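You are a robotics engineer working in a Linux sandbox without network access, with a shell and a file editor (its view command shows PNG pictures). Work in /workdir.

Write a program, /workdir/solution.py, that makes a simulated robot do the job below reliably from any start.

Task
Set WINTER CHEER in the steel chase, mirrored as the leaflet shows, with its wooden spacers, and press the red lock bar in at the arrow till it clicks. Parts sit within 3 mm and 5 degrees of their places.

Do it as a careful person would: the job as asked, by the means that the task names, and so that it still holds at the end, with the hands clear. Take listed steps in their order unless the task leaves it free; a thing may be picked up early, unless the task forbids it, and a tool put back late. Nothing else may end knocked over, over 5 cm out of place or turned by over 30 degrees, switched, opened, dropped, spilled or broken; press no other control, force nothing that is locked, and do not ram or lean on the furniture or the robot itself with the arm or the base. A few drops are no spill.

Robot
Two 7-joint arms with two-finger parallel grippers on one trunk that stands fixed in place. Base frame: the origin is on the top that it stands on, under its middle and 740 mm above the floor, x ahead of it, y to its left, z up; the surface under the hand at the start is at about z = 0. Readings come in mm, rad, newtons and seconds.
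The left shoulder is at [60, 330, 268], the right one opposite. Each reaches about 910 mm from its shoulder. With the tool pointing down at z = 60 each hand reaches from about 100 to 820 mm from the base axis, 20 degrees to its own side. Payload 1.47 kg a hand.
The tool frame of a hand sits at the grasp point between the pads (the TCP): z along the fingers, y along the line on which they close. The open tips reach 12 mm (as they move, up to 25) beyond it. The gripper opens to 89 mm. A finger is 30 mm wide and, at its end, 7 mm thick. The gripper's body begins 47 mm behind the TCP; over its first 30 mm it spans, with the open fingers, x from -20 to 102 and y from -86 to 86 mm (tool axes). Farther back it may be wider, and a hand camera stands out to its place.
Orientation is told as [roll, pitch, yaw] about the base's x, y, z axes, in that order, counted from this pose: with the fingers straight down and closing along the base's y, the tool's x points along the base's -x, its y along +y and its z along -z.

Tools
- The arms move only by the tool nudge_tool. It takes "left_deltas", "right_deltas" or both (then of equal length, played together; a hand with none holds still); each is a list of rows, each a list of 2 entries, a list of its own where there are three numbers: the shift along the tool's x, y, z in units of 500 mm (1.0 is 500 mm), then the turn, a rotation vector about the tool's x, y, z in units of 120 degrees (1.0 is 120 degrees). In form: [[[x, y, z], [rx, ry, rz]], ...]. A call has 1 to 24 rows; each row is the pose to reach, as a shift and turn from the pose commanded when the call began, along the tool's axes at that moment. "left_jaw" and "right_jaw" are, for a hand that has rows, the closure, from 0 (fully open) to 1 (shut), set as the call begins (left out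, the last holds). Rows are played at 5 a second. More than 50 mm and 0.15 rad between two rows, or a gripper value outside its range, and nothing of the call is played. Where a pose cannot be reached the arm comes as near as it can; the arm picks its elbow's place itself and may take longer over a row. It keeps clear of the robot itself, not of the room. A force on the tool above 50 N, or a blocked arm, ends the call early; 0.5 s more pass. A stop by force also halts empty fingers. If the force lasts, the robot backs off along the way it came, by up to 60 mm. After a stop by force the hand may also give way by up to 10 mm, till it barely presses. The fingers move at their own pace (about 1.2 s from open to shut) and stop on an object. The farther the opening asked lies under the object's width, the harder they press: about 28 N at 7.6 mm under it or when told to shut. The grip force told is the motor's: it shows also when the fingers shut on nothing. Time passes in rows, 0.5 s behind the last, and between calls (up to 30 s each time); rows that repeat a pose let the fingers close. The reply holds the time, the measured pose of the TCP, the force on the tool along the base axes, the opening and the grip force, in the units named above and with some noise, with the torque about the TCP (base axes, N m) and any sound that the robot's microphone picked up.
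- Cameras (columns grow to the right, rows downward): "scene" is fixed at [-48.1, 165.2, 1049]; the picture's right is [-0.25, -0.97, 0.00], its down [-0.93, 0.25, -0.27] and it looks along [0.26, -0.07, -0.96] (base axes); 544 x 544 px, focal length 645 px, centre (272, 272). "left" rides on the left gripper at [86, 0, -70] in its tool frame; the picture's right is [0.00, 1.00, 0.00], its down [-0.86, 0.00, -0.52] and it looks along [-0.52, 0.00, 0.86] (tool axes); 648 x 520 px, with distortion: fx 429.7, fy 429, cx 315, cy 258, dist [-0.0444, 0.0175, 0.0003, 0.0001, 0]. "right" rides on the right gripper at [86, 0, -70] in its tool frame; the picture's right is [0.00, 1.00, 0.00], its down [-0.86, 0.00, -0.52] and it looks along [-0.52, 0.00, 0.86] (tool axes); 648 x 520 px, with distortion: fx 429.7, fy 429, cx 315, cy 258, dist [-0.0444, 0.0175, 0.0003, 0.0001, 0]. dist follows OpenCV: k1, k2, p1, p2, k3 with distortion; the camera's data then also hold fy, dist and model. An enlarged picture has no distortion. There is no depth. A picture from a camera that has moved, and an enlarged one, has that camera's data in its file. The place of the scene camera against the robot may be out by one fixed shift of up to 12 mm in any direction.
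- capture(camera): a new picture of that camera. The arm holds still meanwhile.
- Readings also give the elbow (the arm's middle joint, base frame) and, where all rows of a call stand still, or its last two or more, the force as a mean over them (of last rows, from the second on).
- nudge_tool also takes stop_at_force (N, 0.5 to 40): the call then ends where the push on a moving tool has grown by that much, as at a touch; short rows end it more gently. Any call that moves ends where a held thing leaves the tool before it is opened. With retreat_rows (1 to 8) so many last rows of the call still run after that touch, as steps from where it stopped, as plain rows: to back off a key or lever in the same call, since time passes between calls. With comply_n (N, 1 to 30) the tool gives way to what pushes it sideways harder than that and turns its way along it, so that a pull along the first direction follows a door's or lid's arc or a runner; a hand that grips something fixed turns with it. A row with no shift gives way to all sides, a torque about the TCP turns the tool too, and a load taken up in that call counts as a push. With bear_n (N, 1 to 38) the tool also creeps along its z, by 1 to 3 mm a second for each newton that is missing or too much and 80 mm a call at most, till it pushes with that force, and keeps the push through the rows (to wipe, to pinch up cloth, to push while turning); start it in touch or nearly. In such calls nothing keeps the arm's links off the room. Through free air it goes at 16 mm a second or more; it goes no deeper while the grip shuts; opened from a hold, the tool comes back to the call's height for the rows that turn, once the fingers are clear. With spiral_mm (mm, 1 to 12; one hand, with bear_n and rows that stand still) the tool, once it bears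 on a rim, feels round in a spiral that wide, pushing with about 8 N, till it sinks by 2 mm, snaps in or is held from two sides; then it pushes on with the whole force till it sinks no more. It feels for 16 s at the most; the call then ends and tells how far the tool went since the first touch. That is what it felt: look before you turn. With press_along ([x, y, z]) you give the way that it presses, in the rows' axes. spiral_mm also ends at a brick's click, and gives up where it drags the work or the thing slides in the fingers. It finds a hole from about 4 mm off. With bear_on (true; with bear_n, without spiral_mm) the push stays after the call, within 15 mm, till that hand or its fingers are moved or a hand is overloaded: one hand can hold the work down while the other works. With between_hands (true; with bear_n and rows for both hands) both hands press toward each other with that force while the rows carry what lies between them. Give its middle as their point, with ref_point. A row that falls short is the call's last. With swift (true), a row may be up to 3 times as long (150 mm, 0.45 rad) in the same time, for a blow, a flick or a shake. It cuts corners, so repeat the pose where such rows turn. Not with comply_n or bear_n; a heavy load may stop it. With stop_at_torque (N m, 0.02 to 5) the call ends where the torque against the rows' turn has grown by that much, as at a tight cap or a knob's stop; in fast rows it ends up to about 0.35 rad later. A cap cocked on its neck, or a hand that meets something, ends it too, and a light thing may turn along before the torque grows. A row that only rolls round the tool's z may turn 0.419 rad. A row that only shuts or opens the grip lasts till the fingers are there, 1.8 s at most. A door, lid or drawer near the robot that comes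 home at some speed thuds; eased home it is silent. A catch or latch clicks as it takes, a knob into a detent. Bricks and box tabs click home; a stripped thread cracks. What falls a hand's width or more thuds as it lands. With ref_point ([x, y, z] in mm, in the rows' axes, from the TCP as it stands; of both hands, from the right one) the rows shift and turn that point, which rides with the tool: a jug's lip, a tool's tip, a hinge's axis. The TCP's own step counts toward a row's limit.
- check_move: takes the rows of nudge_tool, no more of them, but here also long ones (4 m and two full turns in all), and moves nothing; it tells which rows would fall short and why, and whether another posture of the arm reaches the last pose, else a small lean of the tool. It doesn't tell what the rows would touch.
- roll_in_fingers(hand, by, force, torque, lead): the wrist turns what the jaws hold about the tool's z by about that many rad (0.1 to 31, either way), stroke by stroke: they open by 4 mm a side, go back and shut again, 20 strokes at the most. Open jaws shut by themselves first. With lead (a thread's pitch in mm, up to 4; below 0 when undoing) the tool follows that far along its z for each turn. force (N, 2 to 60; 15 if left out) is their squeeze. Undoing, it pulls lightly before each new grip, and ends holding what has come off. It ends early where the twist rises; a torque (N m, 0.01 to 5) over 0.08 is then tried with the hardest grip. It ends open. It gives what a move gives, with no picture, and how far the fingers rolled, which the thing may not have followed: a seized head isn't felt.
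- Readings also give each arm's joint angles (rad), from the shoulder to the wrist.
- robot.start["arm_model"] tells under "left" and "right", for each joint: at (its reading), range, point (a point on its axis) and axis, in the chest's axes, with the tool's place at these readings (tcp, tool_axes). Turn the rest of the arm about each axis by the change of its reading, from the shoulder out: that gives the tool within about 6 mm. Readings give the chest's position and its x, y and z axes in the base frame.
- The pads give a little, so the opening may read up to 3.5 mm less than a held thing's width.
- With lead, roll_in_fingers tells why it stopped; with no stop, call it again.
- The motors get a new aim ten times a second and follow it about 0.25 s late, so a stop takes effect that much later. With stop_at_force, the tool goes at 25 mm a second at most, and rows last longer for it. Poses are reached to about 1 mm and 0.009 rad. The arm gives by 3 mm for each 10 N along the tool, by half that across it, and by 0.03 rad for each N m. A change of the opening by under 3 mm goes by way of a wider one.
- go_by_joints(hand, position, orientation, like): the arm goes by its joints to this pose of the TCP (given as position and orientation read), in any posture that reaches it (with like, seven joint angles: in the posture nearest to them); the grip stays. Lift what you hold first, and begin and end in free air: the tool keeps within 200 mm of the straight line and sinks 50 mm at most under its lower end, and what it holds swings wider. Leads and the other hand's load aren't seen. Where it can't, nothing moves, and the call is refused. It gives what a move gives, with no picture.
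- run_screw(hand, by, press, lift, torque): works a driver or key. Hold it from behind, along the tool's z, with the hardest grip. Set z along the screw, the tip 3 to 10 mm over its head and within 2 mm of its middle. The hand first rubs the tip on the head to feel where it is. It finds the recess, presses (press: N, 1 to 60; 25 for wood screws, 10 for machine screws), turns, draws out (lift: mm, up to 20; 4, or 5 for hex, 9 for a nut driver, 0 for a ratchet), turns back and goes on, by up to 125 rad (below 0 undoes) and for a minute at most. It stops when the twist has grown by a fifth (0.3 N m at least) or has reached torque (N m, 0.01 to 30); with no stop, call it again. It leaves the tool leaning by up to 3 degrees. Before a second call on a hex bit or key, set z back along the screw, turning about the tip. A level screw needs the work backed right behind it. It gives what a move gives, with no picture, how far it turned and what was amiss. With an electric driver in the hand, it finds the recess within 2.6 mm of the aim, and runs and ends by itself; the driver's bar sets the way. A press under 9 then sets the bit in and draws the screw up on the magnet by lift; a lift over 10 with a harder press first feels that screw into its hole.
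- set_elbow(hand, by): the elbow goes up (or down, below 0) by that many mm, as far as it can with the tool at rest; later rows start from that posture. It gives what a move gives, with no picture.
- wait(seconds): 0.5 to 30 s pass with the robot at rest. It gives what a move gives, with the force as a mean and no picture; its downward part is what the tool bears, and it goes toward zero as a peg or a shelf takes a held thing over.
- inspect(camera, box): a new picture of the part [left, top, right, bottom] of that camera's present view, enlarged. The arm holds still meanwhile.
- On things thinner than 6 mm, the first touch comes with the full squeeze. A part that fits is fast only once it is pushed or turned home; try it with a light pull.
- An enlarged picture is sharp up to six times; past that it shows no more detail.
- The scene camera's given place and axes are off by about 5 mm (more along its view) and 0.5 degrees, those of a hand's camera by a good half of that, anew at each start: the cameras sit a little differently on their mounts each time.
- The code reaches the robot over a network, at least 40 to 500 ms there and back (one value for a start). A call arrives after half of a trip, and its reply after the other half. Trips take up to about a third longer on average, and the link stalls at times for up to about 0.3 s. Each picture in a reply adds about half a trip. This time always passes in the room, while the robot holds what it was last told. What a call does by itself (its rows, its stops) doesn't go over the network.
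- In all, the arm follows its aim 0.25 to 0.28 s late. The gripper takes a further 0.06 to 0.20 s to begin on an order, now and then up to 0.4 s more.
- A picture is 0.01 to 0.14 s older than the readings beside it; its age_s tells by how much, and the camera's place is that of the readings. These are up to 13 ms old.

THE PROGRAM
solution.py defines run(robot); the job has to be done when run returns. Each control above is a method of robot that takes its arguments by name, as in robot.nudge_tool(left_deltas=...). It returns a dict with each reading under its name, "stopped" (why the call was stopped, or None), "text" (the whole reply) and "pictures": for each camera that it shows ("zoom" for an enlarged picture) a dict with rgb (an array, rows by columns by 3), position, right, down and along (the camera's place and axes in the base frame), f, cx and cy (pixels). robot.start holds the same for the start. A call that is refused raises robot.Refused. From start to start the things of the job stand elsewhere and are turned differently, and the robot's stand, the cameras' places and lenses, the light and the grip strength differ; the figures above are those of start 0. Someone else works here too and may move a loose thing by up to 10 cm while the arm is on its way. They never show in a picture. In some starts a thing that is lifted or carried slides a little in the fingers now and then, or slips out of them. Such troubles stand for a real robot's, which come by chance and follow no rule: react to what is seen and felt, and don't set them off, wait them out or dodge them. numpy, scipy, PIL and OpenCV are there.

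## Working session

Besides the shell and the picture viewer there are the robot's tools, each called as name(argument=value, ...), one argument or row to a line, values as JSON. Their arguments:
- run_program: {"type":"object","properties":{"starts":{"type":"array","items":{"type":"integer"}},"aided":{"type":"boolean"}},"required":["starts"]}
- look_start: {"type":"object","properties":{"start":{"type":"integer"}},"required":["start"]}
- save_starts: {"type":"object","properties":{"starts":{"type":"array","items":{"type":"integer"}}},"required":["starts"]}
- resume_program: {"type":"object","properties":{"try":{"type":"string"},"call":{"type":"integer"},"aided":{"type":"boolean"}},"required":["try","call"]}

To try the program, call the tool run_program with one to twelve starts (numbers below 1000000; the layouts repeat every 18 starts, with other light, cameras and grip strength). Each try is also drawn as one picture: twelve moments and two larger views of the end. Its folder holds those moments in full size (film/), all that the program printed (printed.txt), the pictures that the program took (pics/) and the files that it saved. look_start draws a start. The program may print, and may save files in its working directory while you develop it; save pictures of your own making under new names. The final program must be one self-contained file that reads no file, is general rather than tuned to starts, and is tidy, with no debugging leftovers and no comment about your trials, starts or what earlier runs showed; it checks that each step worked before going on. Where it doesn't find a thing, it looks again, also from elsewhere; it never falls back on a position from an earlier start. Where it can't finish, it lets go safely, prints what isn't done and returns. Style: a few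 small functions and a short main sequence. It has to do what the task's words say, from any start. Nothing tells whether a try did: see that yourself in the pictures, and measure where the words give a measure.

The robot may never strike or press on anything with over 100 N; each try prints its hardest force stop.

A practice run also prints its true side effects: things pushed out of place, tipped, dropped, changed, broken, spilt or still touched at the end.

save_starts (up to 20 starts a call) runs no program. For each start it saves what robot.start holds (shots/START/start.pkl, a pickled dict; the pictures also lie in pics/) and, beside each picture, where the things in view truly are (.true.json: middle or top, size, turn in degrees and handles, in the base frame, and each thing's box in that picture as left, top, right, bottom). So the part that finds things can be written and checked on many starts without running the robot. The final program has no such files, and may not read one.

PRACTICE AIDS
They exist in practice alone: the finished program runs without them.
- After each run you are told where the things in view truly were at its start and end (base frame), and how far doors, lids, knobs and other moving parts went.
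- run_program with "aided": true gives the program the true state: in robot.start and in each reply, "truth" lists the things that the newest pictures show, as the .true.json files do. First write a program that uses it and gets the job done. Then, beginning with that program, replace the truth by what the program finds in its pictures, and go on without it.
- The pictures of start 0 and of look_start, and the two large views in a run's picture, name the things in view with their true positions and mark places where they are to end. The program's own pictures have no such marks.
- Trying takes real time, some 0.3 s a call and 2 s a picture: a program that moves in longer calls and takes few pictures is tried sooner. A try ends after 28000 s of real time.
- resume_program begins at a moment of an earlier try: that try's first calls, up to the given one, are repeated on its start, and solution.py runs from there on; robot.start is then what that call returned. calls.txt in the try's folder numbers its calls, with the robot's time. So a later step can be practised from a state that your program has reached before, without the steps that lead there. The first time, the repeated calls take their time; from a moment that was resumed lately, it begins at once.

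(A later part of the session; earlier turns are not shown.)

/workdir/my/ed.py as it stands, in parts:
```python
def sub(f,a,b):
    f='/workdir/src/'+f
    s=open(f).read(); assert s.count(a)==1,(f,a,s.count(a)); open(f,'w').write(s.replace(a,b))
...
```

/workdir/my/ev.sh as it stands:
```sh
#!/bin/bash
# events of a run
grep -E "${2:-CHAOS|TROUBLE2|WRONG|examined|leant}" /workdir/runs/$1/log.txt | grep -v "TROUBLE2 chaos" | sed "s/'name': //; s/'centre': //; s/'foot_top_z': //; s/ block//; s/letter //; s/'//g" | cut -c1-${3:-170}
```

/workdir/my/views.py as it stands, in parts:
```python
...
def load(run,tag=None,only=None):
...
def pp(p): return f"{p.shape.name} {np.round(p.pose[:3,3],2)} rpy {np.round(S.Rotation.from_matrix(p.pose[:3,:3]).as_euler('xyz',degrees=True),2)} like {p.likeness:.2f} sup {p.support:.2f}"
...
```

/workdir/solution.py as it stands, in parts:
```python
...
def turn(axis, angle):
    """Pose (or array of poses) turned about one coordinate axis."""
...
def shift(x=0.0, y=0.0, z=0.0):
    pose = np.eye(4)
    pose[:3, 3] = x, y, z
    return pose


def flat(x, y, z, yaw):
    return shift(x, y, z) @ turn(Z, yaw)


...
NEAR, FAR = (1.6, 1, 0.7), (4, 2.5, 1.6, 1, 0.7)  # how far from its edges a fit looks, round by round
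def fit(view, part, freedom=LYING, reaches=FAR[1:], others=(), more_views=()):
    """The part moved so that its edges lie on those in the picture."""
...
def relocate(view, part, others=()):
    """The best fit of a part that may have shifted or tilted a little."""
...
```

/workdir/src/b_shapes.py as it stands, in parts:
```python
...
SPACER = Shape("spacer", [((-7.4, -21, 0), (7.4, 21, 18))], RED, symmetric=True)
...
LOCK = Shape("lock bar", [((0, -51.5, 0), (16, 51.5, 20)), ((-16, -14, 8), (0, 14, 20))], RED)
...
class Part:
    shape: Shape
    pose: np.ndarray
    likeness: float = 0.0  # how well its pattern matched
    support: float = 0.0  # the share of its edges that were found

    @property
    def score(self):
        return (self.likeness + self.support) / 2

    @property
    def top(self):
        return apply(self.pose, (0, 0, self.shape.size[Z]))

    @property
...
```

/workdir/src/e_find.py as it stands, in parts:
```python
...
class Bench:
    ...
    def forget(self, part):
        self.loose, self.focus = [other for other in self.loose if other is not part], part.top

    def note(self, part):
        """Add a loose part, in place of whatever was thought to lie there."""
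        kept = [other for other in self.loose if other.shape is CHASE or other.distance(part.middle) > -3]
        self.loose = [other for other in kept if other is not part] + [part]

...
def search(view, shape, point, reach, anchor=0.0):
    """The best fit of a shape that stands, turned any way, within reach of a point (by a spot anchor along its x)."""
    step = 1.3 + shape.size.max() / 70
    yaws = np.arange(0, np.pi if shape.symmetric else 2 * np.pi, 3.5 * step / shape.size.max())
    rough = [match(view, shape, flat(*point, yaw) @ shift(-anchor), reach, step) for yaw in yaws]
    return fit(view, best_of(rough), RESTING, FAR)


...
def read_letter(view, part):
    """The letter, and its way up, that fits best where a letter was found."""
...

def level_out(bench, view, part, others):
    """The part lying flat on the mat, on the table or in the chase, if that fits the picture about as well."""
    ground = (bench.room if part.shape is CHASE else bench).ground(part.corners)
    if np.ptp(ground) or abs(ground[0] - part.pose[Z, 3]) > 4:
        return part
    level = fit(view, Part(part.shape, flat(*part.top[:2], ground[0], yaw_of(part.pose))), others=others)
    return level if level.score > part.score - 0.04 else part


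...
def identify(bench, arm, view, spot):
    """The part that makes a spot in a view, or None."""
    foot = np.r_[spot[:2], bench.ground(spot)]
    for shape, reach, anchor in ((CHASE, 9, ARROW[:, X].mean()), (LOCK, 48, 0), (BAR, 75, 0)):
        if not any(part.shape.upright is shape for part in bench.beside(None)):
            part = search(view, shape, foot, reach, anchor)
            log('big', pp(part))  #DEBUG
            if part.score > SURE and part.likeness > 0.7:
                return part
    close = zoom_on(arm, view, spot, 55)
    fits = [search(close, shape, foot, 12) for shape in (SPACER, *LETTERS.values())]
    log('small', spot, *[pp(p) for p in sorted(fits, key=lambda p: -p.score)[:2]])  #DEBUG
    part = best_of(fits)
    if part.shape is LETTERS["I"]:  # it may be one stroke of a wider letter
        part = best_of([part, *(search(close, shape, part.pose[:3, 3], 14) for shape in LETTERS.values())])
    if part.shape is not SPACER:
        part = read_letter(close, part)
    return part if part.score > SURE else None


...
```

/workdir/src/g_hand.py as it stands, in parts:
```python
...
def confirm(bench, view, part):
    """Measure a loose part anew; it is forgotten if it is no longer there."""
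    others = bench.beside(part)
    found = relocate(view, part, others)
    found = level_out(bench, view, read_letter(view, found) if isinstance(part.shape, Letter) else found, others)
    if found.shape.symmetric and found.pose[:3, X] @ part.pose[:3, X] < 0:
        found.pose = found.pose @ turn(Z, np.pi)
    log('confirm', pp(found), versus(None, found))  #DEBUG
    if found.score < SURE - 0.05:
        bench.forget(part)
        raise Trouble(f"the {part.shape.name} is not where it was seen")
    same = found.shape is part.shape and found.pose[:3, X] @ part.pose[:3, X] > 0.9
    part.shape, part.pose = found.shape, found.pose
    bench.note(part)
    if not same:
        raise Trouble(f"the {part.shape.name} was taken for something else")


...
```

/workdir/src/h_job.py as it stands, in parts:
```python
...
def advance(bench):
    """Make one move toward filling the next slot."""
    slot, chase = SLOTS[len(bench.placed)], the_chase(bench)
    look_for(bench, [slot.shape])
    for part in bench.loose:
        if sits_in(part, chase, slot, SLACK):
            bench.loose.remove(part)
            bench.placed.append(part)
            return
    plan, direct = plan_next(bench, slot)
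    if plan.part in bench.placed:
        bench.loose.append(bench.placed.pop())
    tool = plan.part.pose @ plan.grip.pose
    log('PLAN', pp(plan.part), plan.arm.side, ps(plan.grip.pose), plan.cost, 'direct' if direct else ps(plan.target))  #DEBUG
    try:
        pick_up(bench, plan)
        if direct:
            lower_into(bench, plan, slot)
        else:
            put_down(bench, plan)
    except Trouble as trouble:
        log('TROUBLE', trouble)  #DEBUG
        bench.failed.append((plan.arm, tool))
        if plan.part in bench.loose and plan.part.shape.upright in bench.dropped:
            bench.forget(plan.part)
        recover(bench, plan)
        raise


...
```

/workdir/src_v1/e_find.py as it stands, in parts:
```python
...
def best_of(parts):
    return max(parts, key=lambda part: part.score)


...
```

```bash
cd /workdir/my; cat > e1.py <<'EOF'
from ed import *
sub('e_find.py','''def level_out(''','''def read_part(view, part):
    """Settle which letter a part is, or on which side the lock bar has its tab."""
    if part.shape is LOCK:
        ways = [part.pose, part.pose @ shift(LOCK.boxes[0, 1, X]) @ turn(Z, np.pi)]
        return best_of(fit(view, Part(LOCK, pose), reaches=NEAR) for pose in ways)
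    return read_letter(view, part) if isinstance(part.shape, Letter) else part


def level_out(''')
sub('e_find.py','''            part = search(view, shape, foot, reach, anchor)
''','''            part = read_part(view, search(view, shape, foot, reach, anchor))
''')
sub('e_find.py','''    if part.shape is not SPACER:
        part = read_letter(close, part)
''','''    part = read_part(close, part)
''')
sub('g_hand.py','''    found = relocate(view, part, others)
    found = level_out(bench, view, read_letter(view, found) if isinstance(part.shape, Letter) else found, others)
''','''    found = level_out(bench, view, read_part(view, relocate(view, part, others)), others)
''')
sub('b_shapes.py','''    support: float = 0.0  # the share of its edges that were found
''','''    support: float = 0.0  # the share of its edges that were found
    misses: int = 0  # how often it could not be picked up
''')
sub('h_job.py','''        bench.failed.append((plan.arm, tool))
        if plan.part in bench.loose and plan.part.shape.upright in bench.dropped:
            bench.forget(plan.part)
''','''        bench.failed.append((plan.arm, tool))
        bench.doubt(plan.part)
''')
sub('e_find.py','''    def note(self, part):''','''    def doubt(self, part):
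        """Count a miss against a loose part. It is sought anew if it may not lie as was thought."""
        part.misses += 1
        if part in self.loose and (part.misses > 1 or part.shape.upright in self.dropped):
            self.dropped.add(part.shape.upright)
            self.forget(part)

    def note(self, part):''')
EOF
python3 e1.py; cd ../src; ./mk.sh; cd ../my; grep -B2 "found lock" ../runs/023_start103/log.txt | cut -c1-150; grep -B30 "found lock" ../runs/023_start103/log.txt | grep view | tail -4; cat > t32.py <<'EOF'
from views import *; from mont import mont
from solution import *
import views
for v in load('023_start103',only=[149,150]):
    p=Part(LOCK,flat(376.2,271.4,0,np.radians(96.6))); print(views.pp(read_part(v,p)))
EOF
python3 t32.py; for s in 100 101 102 104 105 106 107 108; do echo == $s; ./ev.sh 023_start$s "TROUBLE2|WRONG|examined|gone" 110; done
```

```text
141 big chase(246.7 253.0 0.0 / 1.7 -1.2 170.3) 0.29 0.35;
144 big lock bar(374.4 273.8 -0.4 / -0.7 -3.6 96.0) 0.88 0.80;
144 found lock bar(374.4 273.8 -0.4 / -0.7 -3.6 96.0) 0.88 0.80; 
104 view 12
115 view 13
127 view 14
138 view 15
lock bar [374.41 287.41  -0.27] rpy [ -0.16  -0.29 -83.49] like 0.99 sup 0.98
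lock bar [374.65 287.09  -0.22] rpy [ -0.26  -0.25 -83.52] like 0.99 sup 0.89
== 100
514 TROUBLE2 the right arm cannot go there: it found no way there; nothing moved
526 TROUBLE2 the hand does not get to the part
723 TROUBLE2 the lock bar is not where it was seen
== 101
== 102
420 TROUBLE2 the spacer is not where it was seen
== 104
== 105
568 TROUBLE2 the lock bar is not seen in the fingers
== 106
== 107
201 TROUBLE2 the right arm has no free way
== 108
```

run_program(
  starts=[109,110,111,112,113,114,115,116,117,118,119,121],
)

```text
start 109: the program ran to its end; ended at 1006 s after 730 calls; force stops 0; side effects: none; picture: runs/024_start109/film.png
truly, at the start (base frame, mm): steel chase middle [274.0, -6.0, 8.0], turned -91.0 degrees; letter w block middle [387.0, -276.0, 12.0], turned -81.0 degrees; letter i block middle [174.0, 151.0, 12.0], turned 142.0 degrees; letter n block middle [159.0, -29.0, 11.0], turned 85.0 degrees; letter t block middle [149.0, -113.0, 11.0], turned -130.0 degrees; letter e block middle [502.0, 243.0, 10.0], turned 37.0 degrees; letter r block middle [278.0, -197.0, 12.0], turned 170.0 degrees; spacing block middle [145.0, 41.0, 7.0], turned -135.0 degrees; letter c block middle [77.0, -91.0, 10.0], turned -83.0 degrees; letter h block middle [437.0, 64.0, 12.0], turned -47.0 degrees; letter e block middle [399.0, 288.0, 12.0], turned 67.0 degrees; letter e block middle [157.0, -286.0, 11.0], turned 61.0 degrees; letter r block middle [91.0, -18.0, 10.0], turned 64.0 degrees; spacing block middle [176.0, -421.0, 7.0], turned 107.0 degrees; spacing bar middle [403.0, -55.0, 8.0], turned -70.0 degrees; lock bar middle [338.0, 187.0, 10.0], turned 129.0 degrees
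truly, at the end (base frame, mm): steel chase middle [274.0, -6.0, 8.0], turned -91.0 degrees; letter w block middle [304.0, -72.0, 20.0], turned -91.0 degrees; letter i block middle [304.0, -45.0, 20.0], turned 89.0 degrees; letter n block middle [305.0, -24.0, 20.0], turned -91.0 degrees; letter t block middle [305.0, 1.0, 20.0], turned -91.0 degrees; letter e block middle [244.0, -12.0, 20.0], turned -91.0 degrees; letter r block middle [306.0, 49.0, 20.0], turned -92.0 degrees; spacing block middle [242.0, -83.0, 17.0], turned 89.0 degrees; letter c block middle [243.0, -63.0, 20.0], turned -91.0 degrees; letter h block middle [243.0, -36.0, 20.0], turned -91.0 degrees; letter e block middle [306.0, 25.0, 20.0], turned -92.0 degrees; letter e block middle [244.0, 11.0, 20.0], turned -91.0 degrees; letter r block middle [245.0, 36.0, 20.0], turned -91.0 degrees; spacing block middle [246.0, 57.0, 17.0], turned -91.0 degrees; spacing bar middle [275.0, -14.0, 16.0], turned -91.0 degrees; lock bar middle [276.0, 80.0, 18.0], turned -92.0 degrees

start 110: the program ran to its end; ended at 884 s after 552 calls; force stops 0; side effects: none; picture: runs/024_start110/film.png
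truly, at the start (base frame, mm): steel chase middle [315.0, 32.0, 8.0], turned -91.0 degrees; letter w block middle [355.0, -153.0, 12.0], turned -80.0 degrees; letter i block middle [521.0, 377.0, 10.0], turned -133.0 degrees; letter n block middle [114.0, -51.0, 10.0], turned 19.0 degrees; letter t block middle [184.0, 119.0, 10.0], turned -174.0 degrees; letter e block middle [193.0, 227.0, 10.0], turned 166.0 degrees; letter r block middle [277.0, -337.0, 10.0], turned -180.0 degrees; spacing block middle [415.0, 225.0, 9.0], turned -36.0 degrees; letter c block middle [200.0, -167.0, 11.0], turned 92.0 degrees; letter h block middle [465.0, -59.0, 12.0], turned -87.0 degrees; letter e block middle [465.0, 294.0, 12.0], turned -131.0 degrees; letter e block middle [467.0, 97.0, 12.0], turned 131.0 degrees; letter r block middle [350.0, 178.0, 12.0], turned 33.0 degrees; spacing block middle [251.0, -284.0, 9.0], turned -80.0 degrees; spacing bar middle [414.0, 45.0, 8.0], turned -91.0 degrees; lock bar middle [374.0, 326.0, 10.0], turned 131.0 degrees
truly, at the end (base frame, mm): steel chase middle [315.0, 32.0, 8.0], turned -91.0 degrees; letter w block middle [344.0, -34.0, 20.0], turned -91.0 degrees; letter i block middle [345.0, -7.0, 20.0], turned -91.0 degrees; letter n block middle [345.0, 13.0, 20.0], turned -91.0 degrees; letter t block middle [346.0, 38.0, 20.0], turned -91.0 degrees; letter e block middle [346.0, 62.0, 20.0], turned -91.0 degrees; letter r block middle [286.0, 73.0, 20.0], turned -91.0 degrees; spacing block middle [283.0, -46.0, 17.0], turned 89.0 degrees; letter c block middle [283.0, -26.0, 20.0], turned -91.0 degrees; letter h block middle [284.0, 1.0, 20.0], turned -91.0 degrees; letter e block middle [285.0, 48.0, 20.0],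 turned -91.0 degrees; letter e block middle [285.0, 25.0, 20.0], turned -91.0 degrees; letter r block middle [347.0, 86.0, 20.0], turned -91.0 degrees; spacing block middle [287.0, 94.0, 17.0], turned 89.0 degrees; spacing bar middle [315.0, 23.0, 16.0], turned 89.0 degrees; lock bar middle [317.0, 117.0, 18.0], turned -91.0 degrees

start 111: the program ran to its end; ended at 839 s after 537 calls; force stops 0; side effects: none; picture: runs/024_start111/film.png
truly, at the start (base frame, mm): steel chase middle [262.0, 40.0, 8.0], turned -90.0 degrees; letter w block middle [525.0, -276.0, 10.0], turned 71.0 degrees; letter i block middle [201.0, -108.0, 12.0], turned 107.0 degrees; letter n block middle [324.0, -310.0, 11.0], turned -16.0 degrees; letter t block middle [109.0, -36.0, 10.0], turned -172.0 degrees; letter e block middle [340.0, 206.0, 12.0], turned -171.0 degrees; letter r block middle [182.0, -235.0, 12.0], turned -85.0 degrees; spacing block middle [198.0, 197.0, 9.0], turned 60.0 degrees; letter c block middle [278.0, -240.0, 12.0], turned 4.0 degrees; letter h block middle [417.0, 124.0, 12.0], turned 29.0 degrees; letter e block middle [481.0, 309.0, 10.0], turned -109.0 degrees; letter e block middle [385.0, -258.0, 12.0], turned 155.0 degrees; letter r block middle [66.0, 119.0, 10.0], turned -76.0 degrees; spacing block middle [414.0, 51.0, 9.0], turned 144.0 degrees; spacing bar middle [365.0, 44.0, 8.0], turned -88.0 degrees; lock bar middle [347.0, 353.0, 10.0], turned 97.0 degrees
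truly, at the end (base frame, mm): steel chase middle [262.0, 40.0, 8.0], turned -90.0 degrees; letter w block middle [293.0, -25.0, 20.0], turned -90.0 degrees; letter i block middle [293.0, 2.0, 20.0], turned -90.0 degrees; letter n block middle [293.0, 22.0, 20.0], turned -90.0 degrees; letter t block middle [293.0, 47.0, 20.0], turned -90.0 degrees; letter e block middle [293.0, 71.0, 20.0], turned -90.0 degrees; letter r block middle [293.0, 96.0, 20.0], turned -90.0 degrees; spacing block middle [232.0, 101.0, 17.0], turned -90.0 degrees; letter c block middle [232.0, -18.0, 20.0], turned -90.0 degrees; letter h block middle [231.0, 8.0, 20.0], turned -90.0 degrees; letter e block middle [232.0, 56.0, 20.0], turned -90.0 degrees; letter e block middle [232.0, 33.0, 20.0], turned -90.0 degrees; letter r block middle [232.0, 81.0, 20.0], turned -90.0 degrees; spacing block middle [232.0, -38.0, 17.0], turned -90.0 degrees; spacing bar middle [263.0, 32.0, 16.0], turned 90.0 degrees; lock bar middle [262.0, 126.0, 18.0], turned -90.0 degrees

start 112: the program ran to its end; ended at 919 s after 570 calls; force stops 0; side effects: none; picture: runs/024_start112/film.png
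truly, at the start (base frame, mm): steel chase middle [312.0, -10.0, 8.0], turned -90.0 degrees; letter w block middle [175.0, -66.0, 10.0], turned 74.0 degrees; letter i block middle [442.0, -106.0, 12.0], turned 16.0 degrees; letter n block middle [82.0, -61.0, 10.0], turned -152.0 degrees; letter t block middle [125.0, -152.0, 10.0], turned 80.0 degrees; letter e block middle [152.0, 8.0, 10.0], turned 149.0 degrees; letter r block middle [318.0, -307.0, 12.0], turned 111.0 degrees; spacing block middle [478.0, 183.0, 9.0], turned -21.0 degrees; letter c block middle [341.0, -407.0, 10.0], turned 83.0 degrees; letter h block middle [213.0, 129.0, 11.0], turned 85.0 degrees; letter e block middle [132.0, 62.0, 10.0], turned 90.0 degrees; letter e block middle [359.0, -158.0, 12.0], turned 79.0 degrees; letter r block middle [491.0, -13.0, 12.0], turned 4.0 degrees; spacing block middle [560.0, -345.0, 7.0], turned -85.0 degrees; spacing bar middle [427.0, 104.0, 8.0], turned -92.0 degrees; lock bar middle [378.0, 248.0, 10.0], turned -54.0 degrees
truly, at the end (base frame, mm): steel chase middle [312.0, -10.0, 8.0], turned -90.0 degrees; letter w block middle [343.0, -75.0, 20.0], turned -90.0 degrees; letter i block middle [343.0, -48.0, 20.0], turned -90.0 degrees; letter n block middle [343.0, -28.0, 20.0], turned -90.0 degrees; letter t block middle [343.0, -2.0, 20.0], turned -90.0 degrees; letter e block middle [282.0, 6.0, 20.0], turned -90.0 degrees; letter r block middle [343.0, 46.0, 20.0], turned -90.0 degrees; spacing block middle [281.0, 51.0, 17.0], turned 91.0 degrees; letter c block middle [282.0, -68.0, 20.0], turned -90.0 degrees; letter h block middle [282.0, -42.0, 20.0], turned -90.0 degrees; letter e block middle [282.0, -17.0, 20.0], turned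 -90.0 degrees; letter e block middle [343.0, 21.0, 20.0], turned -90.0 degrees; letter r block middle [282.0, 30.0, 20.0], turned -90.0 degrees; spacing block middle [282.0, -88.0, 17.0], turned 90.0 degrees; spacing bar middle [313.0, -18.0, 16.0], turned 90.0 degrees; lock bar middle [312.0, 76.0, 18.0], turned -90.0 degrees

start 113: the program ran to its end; ended at 921 s after 583 calls; force stops 0; side effects: none; picture: runs/024_start113/film.png
truly, at the start (base frame, mm): steel chase middle [259.0, -42.0, 8.0], turned -96.0 degrees; letter w block middle [441.0, -377.0, 12.0], turned 2.0 degrees; letter i block middle [386.0, 202.0, 12.0], turned 77.0 degrees; letter n block middle [432.0, -155.0, 12.0], turned 101.0 degrees; letter t block middle [136.0, -258.0, 10.0], turned 57.0 degrees; letter r block middle [277.0, -251.0, 12.0], turned -176.0 degrees; spacing block middle [495.0, 200.0, 7.0], turned 65.0 degrees; letter c block middle [128.0, -66.0, 10.0], turned -174.0 degrees; letter h block middle [433.0, 40.0, 12.0], turned 136.0 degrees; letter e block middle [301.0, 166.0, 12.0], turned 82.0 degrees; letter e block middle [299.0, -191.0, 12.0], turned 71.0 degrees; letter r block middle [136.0, 83.0, 10.0], turned -134.0 degrees; spacing block middle [366.0, -402.0, 8.0], turned -58.0 degrees; spacing bar middle [369.0, -29.0, 8.0], turned -93.0 degrees; lock bar middle [354.0, 252.0, 10.0], turned 89.0 degrees; letter f block middle [378.0, -216.0, 12.0], turned -89.0 degrees
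truly, at the end (base frame, mm): steel chase middle [259.0, -42.0, 8.0], turned -96.0 degrees; letter w block middle [284.0, -110.0, 20.0], turned -96.0 degrees; letter i block middle [286.0, -83.0, 20.0], turned 84.0 degrees; letter n block middle [288.0, -63.0, 20.0], turned -96.0 degrees; letter t block middle [291.0, -38.0, 20.0], turned -96.0 degrees; letter e block middle [230.0, -23.0, 20.0], turned -96.0 degrees; letter r block middle [233.0, 1.0, 20.0], turned -96.0 degrees; spacing block middle [235.0, 22.0, 17.0], turned 85.0 degrees; letter c block middle [224.0, -97.0, 20.0], turned -96.0 degrees; letter h block middle [226.0, -70.0, 20.0], turned -96.0 degrees; letter e block middle [293.0, -14.0, 20.0], turned -96.0 degrees; letter e block middle [229.0, -46.0, 20.0], turned -96.0 degrees; letter r block middle [295.0, 11.0, 20.0], turned -96.0 degrees; spacing block middle [222.0, -117.0, 17.0], turned 84.0 degrees; spacing bar middle [259.0, -50.0, 16.0], turned 84.0 degrees; lock bar middle [268.0, 43.0, 18.0], turned -96.0 degrees

start 114: the program ran to its end; ended at 1027 s after 655 calls; force stops 0; side effects: none; picture: runs/024_start114/film.png
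truly, at the start (base frame, mm): steel chase middle [313.0, 11.0, 8.0], turned -83.0 degrees; letter w block middle [355.0, -148.0, 12.0], turned 163.0 degrees; letter i block middle [110.0, -17.0, 10.0], turned -11.0 degrees; letter n block middle [287.0, -356.0, 11.0], turned -3.0 degrees; letter t block middle [222.0, -169.0, 12.0], turned 134.0 degrees; letter e block middle [495.0, 362.0, 12.0], turned 67.0 degrees; letter r block middle [386.0, -234.0, 12.0], turned 138.0 degrees; spacing block middle [419.0, 107.0, 9.0], turned 177.0 degrees; letter c block middle [131.0, -164.0, 10.0], turned -103.0 degrees; letter h block middle [446.0, -33.0, 12.0], turned -6.0 degrees; letter e block middle [358.0, 181.0, 12.0], turned -32.0 degrees; letter e block middle [481.0, -116.0, 12.0], turned -124.0 degrees; letter r block middle [285.0, 213.0, 12.0], turned -2.0 degrees; spacing block middle [176.0, -238.0, 7.0], turned -57.0 degrees; spacing bar middle [485.0, 119.0, 8.0], turned 101.0 degrees; lock bar middle [465.0, 254.0, 10.0], turned -82.0 degrees
truly, at the end (base frame, mm): steel chase middle [313.0, 11.0, 8.0], turned -83.0 degrees; letter w block middle [351.0, -50.0, 20.0], turned -83.0 degrees; letter i block middle [348.0, -23.0, 20.0], turned 97.0 degrees; letter n block middle [345.0, -3.0, 20.0], turned -83.0 degrees; letter t block middle [342.0, 22.0, 20.0], turned -83.0 degrees; letter e block middle [283.0, 0.0, 20.0], turned -83.0 degrees; letter r block middle [278.0, 47.0, 20.0], turned -83.0 degrees; spacing block middle [292.0, -71.0, 17.0], turned 97.0 degrees; letter c block middle [290.0, -51.0, 20.0], turned -83.0 degrees; letter h block middle [286.0, -25.0, 20.0], turned -83.0 degrees; letter e block middle [339.0, 45.0, 20.0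], turned -83.0 degrees; letter e block middle [281.0, 23.0, 20.0], turned -83.0 degrees; letter r block middle [336.0, 70.0, 20.0], turned -83.0 degrees; spacing block middle [275.0, 68.0, 17.0], turned 97.0 degrees; spacing bar middle [314.0, 3.0, 16.0], turned -83.0 degrees; lock bar middle [302.0, 96.0, 18.0], turned -83.0 degrees

start 115: the program ran to its end; ended at 873 s after 540 calls; force stops 0; side effects: none; picture: runs/024_start115/film.png
truly, at the start (base frame, mm): steel chase middle [270.0, -60.0, 8.0], turned -89.0 degrees; letter w block middle [306.0, -301.0, 12.0], turned 132.0 degrees; letter i block middle [412.0, 153.0, 12.0], turned 51.0 degrees; letter n block middle [61.0, -169.0, 10.0], turned 63.0 degrees; letter t block middle [424.0, -169.0, 12.0], turned -90.0 degrees; letter e block middle [171.0, 266.0, 12.0], turned 112.0 degrees; letter r block middle [224.0, -363.0, 12.0], turned -163.0 degrees; spacing block middle [442.0, 2.0, 9.0], turned -70.0 degrees; letter c block middle [435.0, -50.0, 12.0], turned -175.0 degrees; letter h block middle [191.0, 83.0, 12.0], turned 0.0 degrees; letter e block middle [362.0, 83.0, 12.0], turned -8.0 degrees; letter e block middle [467.0, -356.0, 11.0], turned 127.0 degrees; letter r block middle [152.0, -173.0, 11.0], turned -110.0 degrees; spacing block middle [284.0, -236.0, 9.0], turned -66.0 degrees; spacing bar middle [386.0, -50.0, 8.0], turned -95.0 degrees; lock bar middle [341.0, 200.0, 10.0], turned -19.0 degrees
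truly, at the end (base frame, mm): steel chase middle [270.0, -60.0, 8.0], turned -89.0 degrees; letter w block middle [302.0, -125.0, 20.0], turned -89.0 degrees; letter i block middle [301.0, -98.0, 20.0], turned 91.0 degrees; letter n block middle [301.0, -77.0, 20.0], turned -89.0 degrees; letter t block middle [301.0, -52.0, 20.0], turned -89.0 degrees; letter e block middle [240.0, -44.0, 20.0], turned -89.0 degrees; letter r block middle [300.0, -4.0, 20.0], turned -89.0 degrees; spacing block middle [239.0, 1.0, 17.0], turned 91.0 degrees; letter c block middle [241.0, -118.0, 20.0], turned -89.0 degrees; letter h block middle [241.0, -92.0, 20.0], turned -89.0 degrees; letter e block middle [240.0, -67.0, 20.0], turned -89.0 degrees; letter e block middle [300.0, -28.0, 20.0], turned -89.0 degrees; letter r block middle [239.0, -20.0, 20.0], turned -89.0 degrees; spacing block middle [241.0, -138.0, 17.0], turned 91.0 degrees; spacing bar middle [271.0, -68.0, 16.0], turned 91.0 degrees; lock bar middle [269.0, 26.0, 18.0], turned -89.0 degrees

start 116: the program ran to its end; ended at 794 s after 515 calls; force stops 0; side effects: none; picture: runs/024_start116/film.png
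truly, at the start (base frame, mm): steel chase middle [275.0, -9.0, 8.0], turned -89.0 degrees; letter w block middle [321.0, -326.0, 12.0], turned -42.0 degrees; letter i block middle [272.0, 212.0, 12.0], turned -174.0 degrees; letter n block middle [129.0, -9.0, 10.0], turned 52.0 degrees; letter t block middle [183.0, -162.0, 10.0], turned 124.0 degrees; letter e block middle [119.0, 64.0, 10.0], turned 177.0 degrees; letter r block middle [495.0, -356.0, 11.0], turned 165.0 degrees; spacing block middle [52.0, 106.0, 7.0], turned 142.0 degrees; letter c block middle [401.0, -260.0, 12.0], turned 111.0 degrees; letter h block middle [444.0, -114.0, 12.0], turned -177.0 degrees; letter e block middle [357.0, 286.0, 12.0], turned -122.0 degrees; letter e block middle [541.0, -298.0, 10.0], turned 84.0 degrees; letter r block middle [534.0, 282.0, 10.0], turned -58.0 degrees; spacing block middle [301.0, -155.0, 9.0], turned -26.0 degrees; spacing bar middle [458.0, 5.0, 8.0], turned 61.0 degrees; lock bar middle [327.0, 182.0, 10.0], turned -10.0 degrees
truly, at the end (base frame, mm): steel chase middle [275.0, -9.0, 8.0], turned -89.0 degrees; letter w block middle [307.0, -74.0, 20.0], turned -89.0 degrees; letter i block middle [306.0, -46.0, 20.0], turned 91.0 degrees; letter n block middle [306.0, -26.0, 20.0], turned -89.0 degrees; letter t block middle [306.0, 0.0, 20.0], turned -89.0 degrees; letter e block middle [245.0, 7.0, 20.0], turned -89.0 degrees; letter r block middle [305.0, 47.0, 20.0], turned -89.0 degrees; spacing block middle [243.0, 52.0, 17.0], turned -89.0 degrees; letter c block middle [246.0, -67.0, 20.0], turned -89.0 degrees; letter h block middle [246.0, -41.0, 20.0], turned -89.0 degrees; letter e block middle [245.0, -16.0, 20.0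], turned -89.0 degrees; letter e block middle [305.0, 23.0, 20.0], turned -89.0 degrees; letter r block middle [244.0, 32.0, 20.0], turned -89.0 degrees; spacing block middle [247.0, -88.0, 17.0], turned 91.0 degrees; spacing bar middle [276.0, -17.0, 16.0], turned -89.0 degrees; lock bar middle [273.0, 77.0, 18.0], turned -89.0 degrees

start 117: the program ran to its end; ended at 1498 s after 967 calls; force stops 0; side effects: none; picture: runs/024_start117/film.png
truly, at the start (base frame, mm): steel chase middle [321.0, -23.0, 8.0], turned -91.0 degrees; letter w block middle [429.0, -249.0, 12.0], turned 80.0 degrees; letter i block middle [488.0, 30.0, 12.0], turned 56.0 degrees; letter n block middle [194.0, -341.0, 10.0], turned -174.0 degrees; letter t block middle [169.0, -139.0, 10.0], turned 76.0 degrees; letter e block middle [323.0, 157.0, 12.0], turned -88.0 degrees; letter r block middle [264.0, -370.0, 10.0], turned 99.0 degrees; spacing block middle [179.0, 165.0, 7.0], turned 105.0 degrees; letter c block middle [527.0, -288.0, 10.0], turned 45.0 degrees; letter h block middle [434.0, 129.0, 12.0], turned -68.0 degrees; letter e block middle [533.0, 256.0, 10.0], turned -37.0 degrees; letter e block middle [310.0, -288.0, 12.0], turned -97.0 degrees; letter r block middle [405.0, 218.0, 12.0], turned -99.0 degrees; spacing block middle [251.0, -172.0, 9.0], turned 94.0 degrees; spacing bar middle [426.0, 4.0, 8.0], turned -94.0 degrees; lock bar middle [392.0, 304.0, 10.0], turned -100.0 degrees
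truly, at the end (base frame, mm): steel chase middle [321.0, -23.0, 8.0], turned -91.0 degrees; letter w block middle [351.0, -89.0, 20.0], turned -91.0 degrees; letter i block middle [351.0, -62.0, 20.0], turned 89.0 degrees; letter n block middle [352.0, -42.0, 20.0], turned 89.0 degrees; letter t block middle [352.0, -17.0, 20.0], turned -91.0 degrees; letter e block middle [352.0, 7.0, 20.0], turned -91.0 degrees; letter r block middle [292.0, 18.0, 20.0], turned -92.0 degrees; spacing block middle [293.0, 39.0, 17.0], turned -91.0 degrees; letter c block middle [290.0, -81.0, 20.0], turned -91.0 degrees; letter h block middle [290.0, -54.0, 20.0], turned -91.0 degrees; letter e block middle [292.0, -7.0, 20.0], turned -91.0 degrees; letter e block middle [291.0, -30.0, 20.0], turned -91.0 degrees; letter r block middle [353.0, 32.0, 20.0], turned -91.0 degrees; spacing block middle [290.0, -101.0, 17.0], turned -91.0 degrees; spacing bar middle [322.0, -31.0, 16.0], turned -91.0 degrees; lock bar middle [323.0, 62.0, 18.0], turned -91.0 degrees

start 118: the program ran to its end; ended at 148 s after 67 calls; force stops 0; side effects: none; picture: runs/024_start118/film.png
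truly, at the start (base frame, mm): steel chase middle [216.0, 30.0, 8.0], turned -91.0 degrees; letter w block middle [51.0, -118.0, 10.0], turned 179.0 degrees; letter i block middle [241.0, 267.0, 12.0], turned 128.0 degrees; letter n block middle [257.0, -136.0, 12.0], turned 122.0 degrees; letter t block middle [382.0, 41.0, 12.0], turned 95.0 degrees; letter e block middle [80.0, 237.0, 10.0], turned -51.0 degrees; letter r block middle [222.0, -318.0, 10.0], turned 49.0 degrees; spacing block middle [353.0, 216.0, 9.0], turned 168.0 degrees; letter c block middle [202.0, 190.0, 12.0], turned 116.0 degrees; letter h block middle [440.0, 287.0, 10.0], turned -60.0 degrees; letter e block middle [14.0, 199.0, 10.0], turned 151.0 degrees; letter e block middle [106.0, -218.0, 11.0], turned -170.0 degrees; letter r block middle [100.0, 30.0, 11.0], turned -29.0 degrees; spacing block middle [333.0, -194.0, 9.0], turned -94.0 degrees; spacing bar middle [324.0, 94.0, 8.0], turned -93.0 degrees; lock bar middle [246.0, 368.0, 10.0], turned -95.0 degrees
truly, at the end (base frame, mm): steel chase middle [216.0, 30.0, 8.0], turned -91.0 degrees; letter w block middle [51.0, -118.0, 10.0], turned 179.0 degrees; letter i block middle [241.0, 267.0, 12.0], turned 128.0 degrees; letter n block middle [257.0, -136.0, 12.0], turned 122.0 degrees; letter t block middle [382.0, 41.0, 12.0], turned 95.0 degrees; letter e block middle [80.0, 237.0, 10.0], turned -51.0 degrees; letter r block middle [222.0, -318.0, 10.0], turned 49.0 degrees; spacing block middle [353.0, 216.0, 9.0], turned 168.0 degrees; letter c block middle [202.0, 190.0, 12.0], turned 116.0 degrees; letter h block middle [440.0, 287.0, 10.0], turned -60.0 degrees; letter e block middle [14.0, 199.0, 10.0],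 turned 151.0 degrees; letter e block middle [106.0, -218.0, 11.0], turned -170.0 degrees; letter r block middle [100.0, 30.0, 11.0], turned -29.0 degrees; spacing block middle [333.0, -194.0, 9.0], turned -94.0 degrees; spacing bar middle [324.0, 94.0, 8.0], turned -93.0 degrees; lock bar middle [246.0, 368.0, 10.0], turned -95.0 degrees
Not done: the left camera's pictures do not agree. Still to be set and locked: spacing bar, W, I, N, T, E, R, spacer, C, H, E, E, R, spacer, lock bar.

start 119: the program ran to its end; ended at 1019 s after 590 calls; force stops 0; side effects: none; picture: runs/024_start119/film.png
truly, at the start (base frame, mm): steel chase middle [351.0, 3.0, 8.0], turned -89.0 degrees; letter w block middle [97.0, -93.0, 10.0], turned 5.0 degrees; letter i block middle [281.0, 161.0, 12.0], turned 77.0 degrees; letter n block middle [375.0, -444.0, 10.0], turned -92.0 degrees; letter t block middle [197.0, -294.0, 10.0], turned -27.0 degrees; letter e block middle [421.0, 307.0, 12.0], turned 24.0 degrees; letter r block middle [427.0, -218.0, 12.0], turned -164.0 degrees; spacing block middle [137.0, 88.0, 7.0], turned -27.0 degrees; letter c block middle [284.0, -315.0, 12.0], turned -147.0 degrees; letter h block middle [467.0, -87.0, 12.0], turned 38.0 degrees; letter e block middle [347.0, 169.0, 12.0], turned 150.0 degrees; letter e block middle [363.0, -343.0, 11.0], turned -126.0 degrees; letter r block middle [127.0, -6.0, 10.0], turned -75.0 degrees; spacing block middle [152.0, -207.0, 7.0], turned 113.0 degrees; spacing bar middle [443.0, 197.0, 8.0], turned -56.0 degrees; lock bar middle [336.0, 262.0, 10.0], turned 15.0 degrees
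truly, at the end (base frame, mm): steel chase middle [351.0, 3.0, 8.0], turned -89.0 degrees; letter w block middle [383.0, -62.0, 20.0], turned -89.0 degrees; letter i block middle [382.0, -34.0, 20.0], turned -89.0 degrees; letter n block middle [382.0, -14.0, 20.0], turned -89.0 degrees; letter t block middle [382.0, 11.0, 20.0], turned -89.0 degrees; letter e block middle [381.0, 34.0, 20.0], turned -89.0 degrees; letter r block middle [381.0, 59.0, 20.0], turned -89.0 degrees; spacing block middle [322.0, -76.0, 17.0], turned -89.0 degrees; letter c block middle [322.0, -55.0, 20.0], turned -89.0 degrees; letter h block middle [322.0, -29.0, 20.0], turned -89.0 degrees; letter e block middle [321.0, 18.0, 20.0], turned -89.0 degrees; letter e block middle [322.0, -4.0, 20.0], turned -89.0 degrees; letter r block middle [320.0, 43.0, 20.0], turned -89.0 degrees; spacing block middle [319.0, 64.0, 17.0], turned -89.0 degrees; spacing bar middle [352.0, -5.0, 16.0], turned 91.0 degrees; lock bar middle [350.0, 89.0, 18.0], turned -89.0 degrees

start 121: the program ran to its end; ended at 732 s after 503 calls; force stops 0; side effects: none; picture: runs/024_start121/film.png
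truly, at the start (base frame, mm): steel chase middle [221.0, -82.0, 7.0], turned -8.0 degrees; letter w block middle [390.0, -253.0, 12.0], turned 164.0 degrees; letter i block middle [369.0, -135.0, 12.0], turned 9.0 degrees; letter n block middle [334.0, 78.0, 12.0], turned -176.0 degrees; letter t block middle [486.0, -39.0, 12.0], turned 156.0 degrees; letter e block middle [380.0, 15.0, 12.0], turned -4.0 degrees; letter r block middle [390.0, -439.0, 10.0], turned 166.0 degrees; spacing block middle [214.0, 204.0, 9.0], turned 72.0 degrees; letter c block middle [313.0, -369.0, 10.0], turned -91.0 degrees; letter h block middle [352.0, 223.0, 12.0], turned 58.0 degrees; letter e block middle [452.0, 206.0, 12.0], turned 117.0 degrees; letter e block middle [294.0, -317.0, 12.0], turned -80.0 degrees; letter r block middle [472.0, 125.0, 12.0], turned -154.0 degrees; spacing block middle [227.0, -292.0, 9.0], turned -71.0 degrees; spacing bar middle [429.0, -10.0, 8.0], turned -90.0 degrees; lock bar middle [375.0, 287.0, 10.0], turned -84.0 degrees
truly, at the end (base frame, mm): steel chase middle [221.0, -82.0, 7.0], turned -8.0 degrees; letter w block middle [290.0, -60.0, 20.0], turned -8.0 degrees; letter i block middle [263.0, -57.0, 19.0], turned -7.0 degrees; letter n block middle [243.0, -54.0, 19.0], turned -7.0 degrees; letter t block middle [218.0, -51.0, 19.0], turned -7.0 degrees; letter e block middle [195.0, -48.0, 18.0], turned -7.0 degrees; letter r block middle [176.0, -107.0, 18.0], turned -7.0 degrees; spacing block middle [295.0, -123.0, 17.0], turned -8.0 degrees; letter c block middle [274.0, -119.0, 19.0], turned -8.0 degrees; letter h block middle [248.0, -116.0, 19.0], turned -8.0 degrees; letter e block middle [224.0, -113.0, 19.0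], turned -8.0 degrees; letter e block middle [201.0, -110.0, 19.0], turned -7.0 degrees; letter r block middle [170.0, -45.0, 18.0], turned -7.0 degrees; spacing block middle [156.0, -104.0, 15.0], turned 173.0 degrees; spacing bar middle [229.0, -83.0, 15.0], turned 173.0 degrees; lock bar middle [136.0, -71.0, 16.0], turned -7.0 degrees
```

```bash
cd /workdir; grep -c leant runs/024*/log.txt | cut -d: -f2 | tr '\n' ' '; grep -E "calibrated|room|view" runs/024_start118/log.txt | tail -22 | cut -c1-200; grep -h calibrated runs/02[34]*/log.txt | awk '{print $3,$4, $0}' | sed -E 's/^(\w+ [0-9]+).*\] ([0-9.]+) (\w).*/\1 \2 \3/' | tr '\n' ';'; for s in 109 110 111 112 113 114 115 116 117 119 121; do echo == $s; my/ev.sh 024_start$s "TROUBLE2|WRONG|examined|gone" 100; done
```

```text
0 0 0 0 0 0 0 0 0 0 0 0 149 view 16
155 view 17
164 view 18
171 view 19
183 view 20
184 view 21
187 view 22
195 view 23
196 view 24
209 view 25
210 view 26
215 view 27
218 view 28
222 view 29
227 view 30
233 view 31
240 view 32
244 view 33
245 view 34
251 calibrated left 0 None 0 T(382.5 38.3 0.0 / 0.0 0.0 95.5) 0.00 0.00; 
253 calibrated left 0 None 0 C(202.1 191.7 0.0 / 0.0 0.0 116.0) 0.00 0.00; 
257 calibrated left 0 None 0 F(326.0 -116.6 0.0 / 0.0 0.0 -89.3) 0.00 0.00; 
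left 6 0.91 T;right 6 0.94 F;left 6 0.93 E;right 6 0.9 F;left 6 0.9 U;right 6 0.94 T;left 6 0.9 N;right 6 0.95 F;left 6 0.91 U;right 6 0.9 N;left 6 0.93 E;right 6 0.9 F;left 6 0.94 E;right 6 0.9 N;left 6 0.9 H;right 6 0.92 F;left 6 0.91 R;right 6 0.87 R;left 2 212 calibrated left 2 None 0 U(219.9 269.5 0.0 / 0.0 0.0 -92.5) 0.00 0.00; ;left 6 0.9 E;right 6 0.93 F;left 6 0.9 R;right 6 0.56 W;right 6 0.91 F;left 6 0.96 H;right 6 0.94 F;left 6 0.9 U;right 6 0.92 E;left 6 0.91 E;right 6 0.89 E;left 6 0.92 E;right 6 0.92 W;left 6 0.93 E;right 6 0.93 T;left 6 0.91 U;right 6 0.94 F;left 6 0.96 E;right 6 0.93 F;left 0 251 calibrated left 0 None 0 T(382.5 38.3 0.0 / 0.0 0.0 95.5) 0.00 0.00; ;left 0 253 calibrated left 0 None 0 C(202.1 191.7 0.0 / 0.0 0.0 116.0) 0.00 0.00; ;left 0 257 calibrated left 0 None 0 F(326.0 -116.6 0.0 / 0.0 0.0 -89.3) 0.00 0.00; ;left 6 0.93 E;right 6 0.94 F;left 6 0.93 N;right 6 0.94 F;== 109
313 TROUBLE2 the right arm cannot go there: it found no way there; nothing moved
339 examined 4 spacing bar(241.2 211.8 5.9 / -6.9 -4.0 90.0) 0.64 0.30; spacing bar*[ 15. 155.  18.]
359 examined 4 spacing bar(241.3 212.0 5.4 / -5.7 -3.2 89.9) 0.65 0.30; spacing bar*[ 15. 155.  18.]
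414 examined 4 spacing bar(239.1 211.9 14.6 / -1.5 -11.2 90.9) 0.96 0.81; spacing bar*[ 15. 155.  18
758 TROUBLE2 the left arm cannot go there: it found no way there; nothing moved
765 TROUBLE2 the left arm cannot go there: it found no way there; nothing moved
== 110
== 111
554 gone C(277.0 -241.6 -1.8 / 0.1 0.4 3.6) 0.96 0.90;
559 TROUBLE2 the C is not where it was seen
== 112
458 TROUBLE2 the E is not where it was seen
== 113
790 TROUBLE2 the spacer is not seen in the fingers
805 examined 4 spacer(394.8 -40.7 0.2 / -0.0 -0.8 -3.1) 0.96 0.84; spacer*[18. 42. 15.](397.0 -40.7 
== 114
342 TROUBLE2 the arm cannot reach the place
720 TROUBLE2 there is no room for the fingers
730 TROUBLE2 there is no room for the fingers
747 examined 3 spacer(175.9 -237.8 -1.9 / -0.3 0.5 122.1) 0.95 0.74; spacer*[18. 42. 15.](175.1 -236
759 TROUBLE2 there is no room for the fingers
775 examined 3 spacer(176.1 -238.2 -1.8 / -0.3 1.8 122.0) 0.95 0.79; spacer*[18. 42. 15.](177.0 -240
787 TROUBLE2 there is no room for the fingers
802 examined 3 spacer(175.8 -237.9 -1.9 / 0.1 0.6 122.2) 0.95 0.75; spacer*[18. 42. 15.](175.1 -236.
== 115
380 TROUBLE2 the W is not seen in the fingers
708 TROUBLE2 the E is not where it was seen
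== 116
== 117
495 TROUBLE2 the N does not go in
568 TROUBLE2 the N does not go in
583 WRONG [0, 2]
603 examined 4 spacing bar(309.3 -30.6 7.6 / -0.9 -0.1 84.1) 0.97 0.81; spacing bar*[ 15. 155.  18.]
628 examined 4 N(405.2 217.7 0.1 / 0.2 1.6 81.3) 0.58 0.63; R(405.2 217.9 -0.0 / 0.0 -0.2 -98.8) 0.2
643 examined 4 I(272.6 262.4 1.5 / -1.9 0.5 87.0) 0.74 0.49; F(272.1 264.9 1.0 / 0.9 -18.0 83.9) 0.3
661 examined 4 I*[20. 42. 14.](336.8 -57.4 7.4 / -0.0 -1.9 89.6) 0.85 0.72; I*[14. 42. 20.](336.9 -5
871 TROUBLE2 the spacer is not seen in the fingers
887 examined 4 spacer(251.7 -173.3 0.1 / -0.4 0.8 88.1) 0.95 0.85; spacer*[18. 42. 15.](251.7 -173.0
932 TROUBLE2 stopped (right hand): the held thing left the tool; the commanded pose is now the measu
1066 TROUBLE2 the U was taken for something else
== 119
557 TROUBLE2 stopped (right hand): the held thing left the tool; the commanded pose is now the measu
585 examined 4 spacer(210.4 18.9 -0.8 / -4.4 -0.2 86.4) 0.96 0.74; spacer*[18. 42. 15.](210.2 16.9 1
739 TROUBLE2 stopped (right hand): the held thing left the tool; the commanded pose is now the measu
808 TROUBLE2 the lock bar is not where it was seen
== 121
```

```bash
cd /workdir; grep -E " leg | nudge |room" runs/024_start118/log.txt | tail -5 | cut -c1-200; grep room runs/024_start118/log.txt; tail -12 runs/024_start118/calls.txt | cut -c1-400; cat my/fake.py
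```

```text
235 leg left 135.6 (447.0 296.0 622.7 / -174.4 -12.4 -1.2) off 0.01 err [0.33 0.7  0.83] w 88.7 
236 leg right 137.1 (445.7 -294.2 629.8 / 174.4 -12.3 1.4) off 0.05 err [-0.23  0.53 -0.1 ] w 88.7 
237 leg right 139.8 (289.5 -54.6 543.5 / -172.7 3.1 -41.1) off 0.01 err [-0.5   0.4  -0.15] w 88.7 
238 leg right 142.1 (246.1 -407.6 325.1 / 179.8 -19.9 -89.9) off 0.02 err [ 0.27 -0.05 -0.29] w 88.7 
243 leg right 146.8 (385.6 -210.7 324.7 / 179.9 -19.9 90.0) off 0.02 err [-0.23  0.42 -0.69] w 88.7 
70 room 1.13 (258.0 41.0 0.0 / 0.0 0.0 0.0) 0.94 (175.0 -27.0 0.0 / 0.0 0.0 0.0) 1.34 (0.0 -539.0 0.0 / 0.0 0.0 0.0)
56 125.2 s inspect
57 126.9 s inspect
58 132.6 s go_by_joints
59 132.9 s capture
60 135.6 s go_by_joints
61 137.1 s go_by_joints
62 139.8 s go_by_joints
63 142.1 s go_by_joints
64 142.3 s capture
65 146.8 s go_by_joints
66 147.1 s capture
67 147.6 s inspect
import sys,os; sys.path.insert(0,'/workdir'); sys.path.insert(0,'/workdir/my')
import solution as S, numpy as np, geo
from scipy.spatial.transform import Rotation
class Fake:
    class Refused(Exception): pass
    def __init__(s,k): s.start=geo.start(k); s.r=dict(s.start)
    def go_by_joints(s,hand,position,orientation,like):
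        s.r=dict(s.r); s.r[hand+'_position']=position; s.r[hand+'_orientation']=orientation; s.r[hand+'_joint angles']=like; return s.r
    def capture(s,camera): return s.start
if __name__=='__main__':
    os.chdir('/tmp')
    for side in ('left','right'):
        q=np.array([.3,-.5,.4,2,.3,1,.52]); T=S.link_poses(side,q)[6]; Q=S.postures(side,T)
        print(len(Q),abs(S.link_poses(side,Q)[6]-T).max(),abs(Q-q).max(1).min())
    for k in range(18):
        print(k,end=' '); S.log('start',k); S.run(Fake(k))
```

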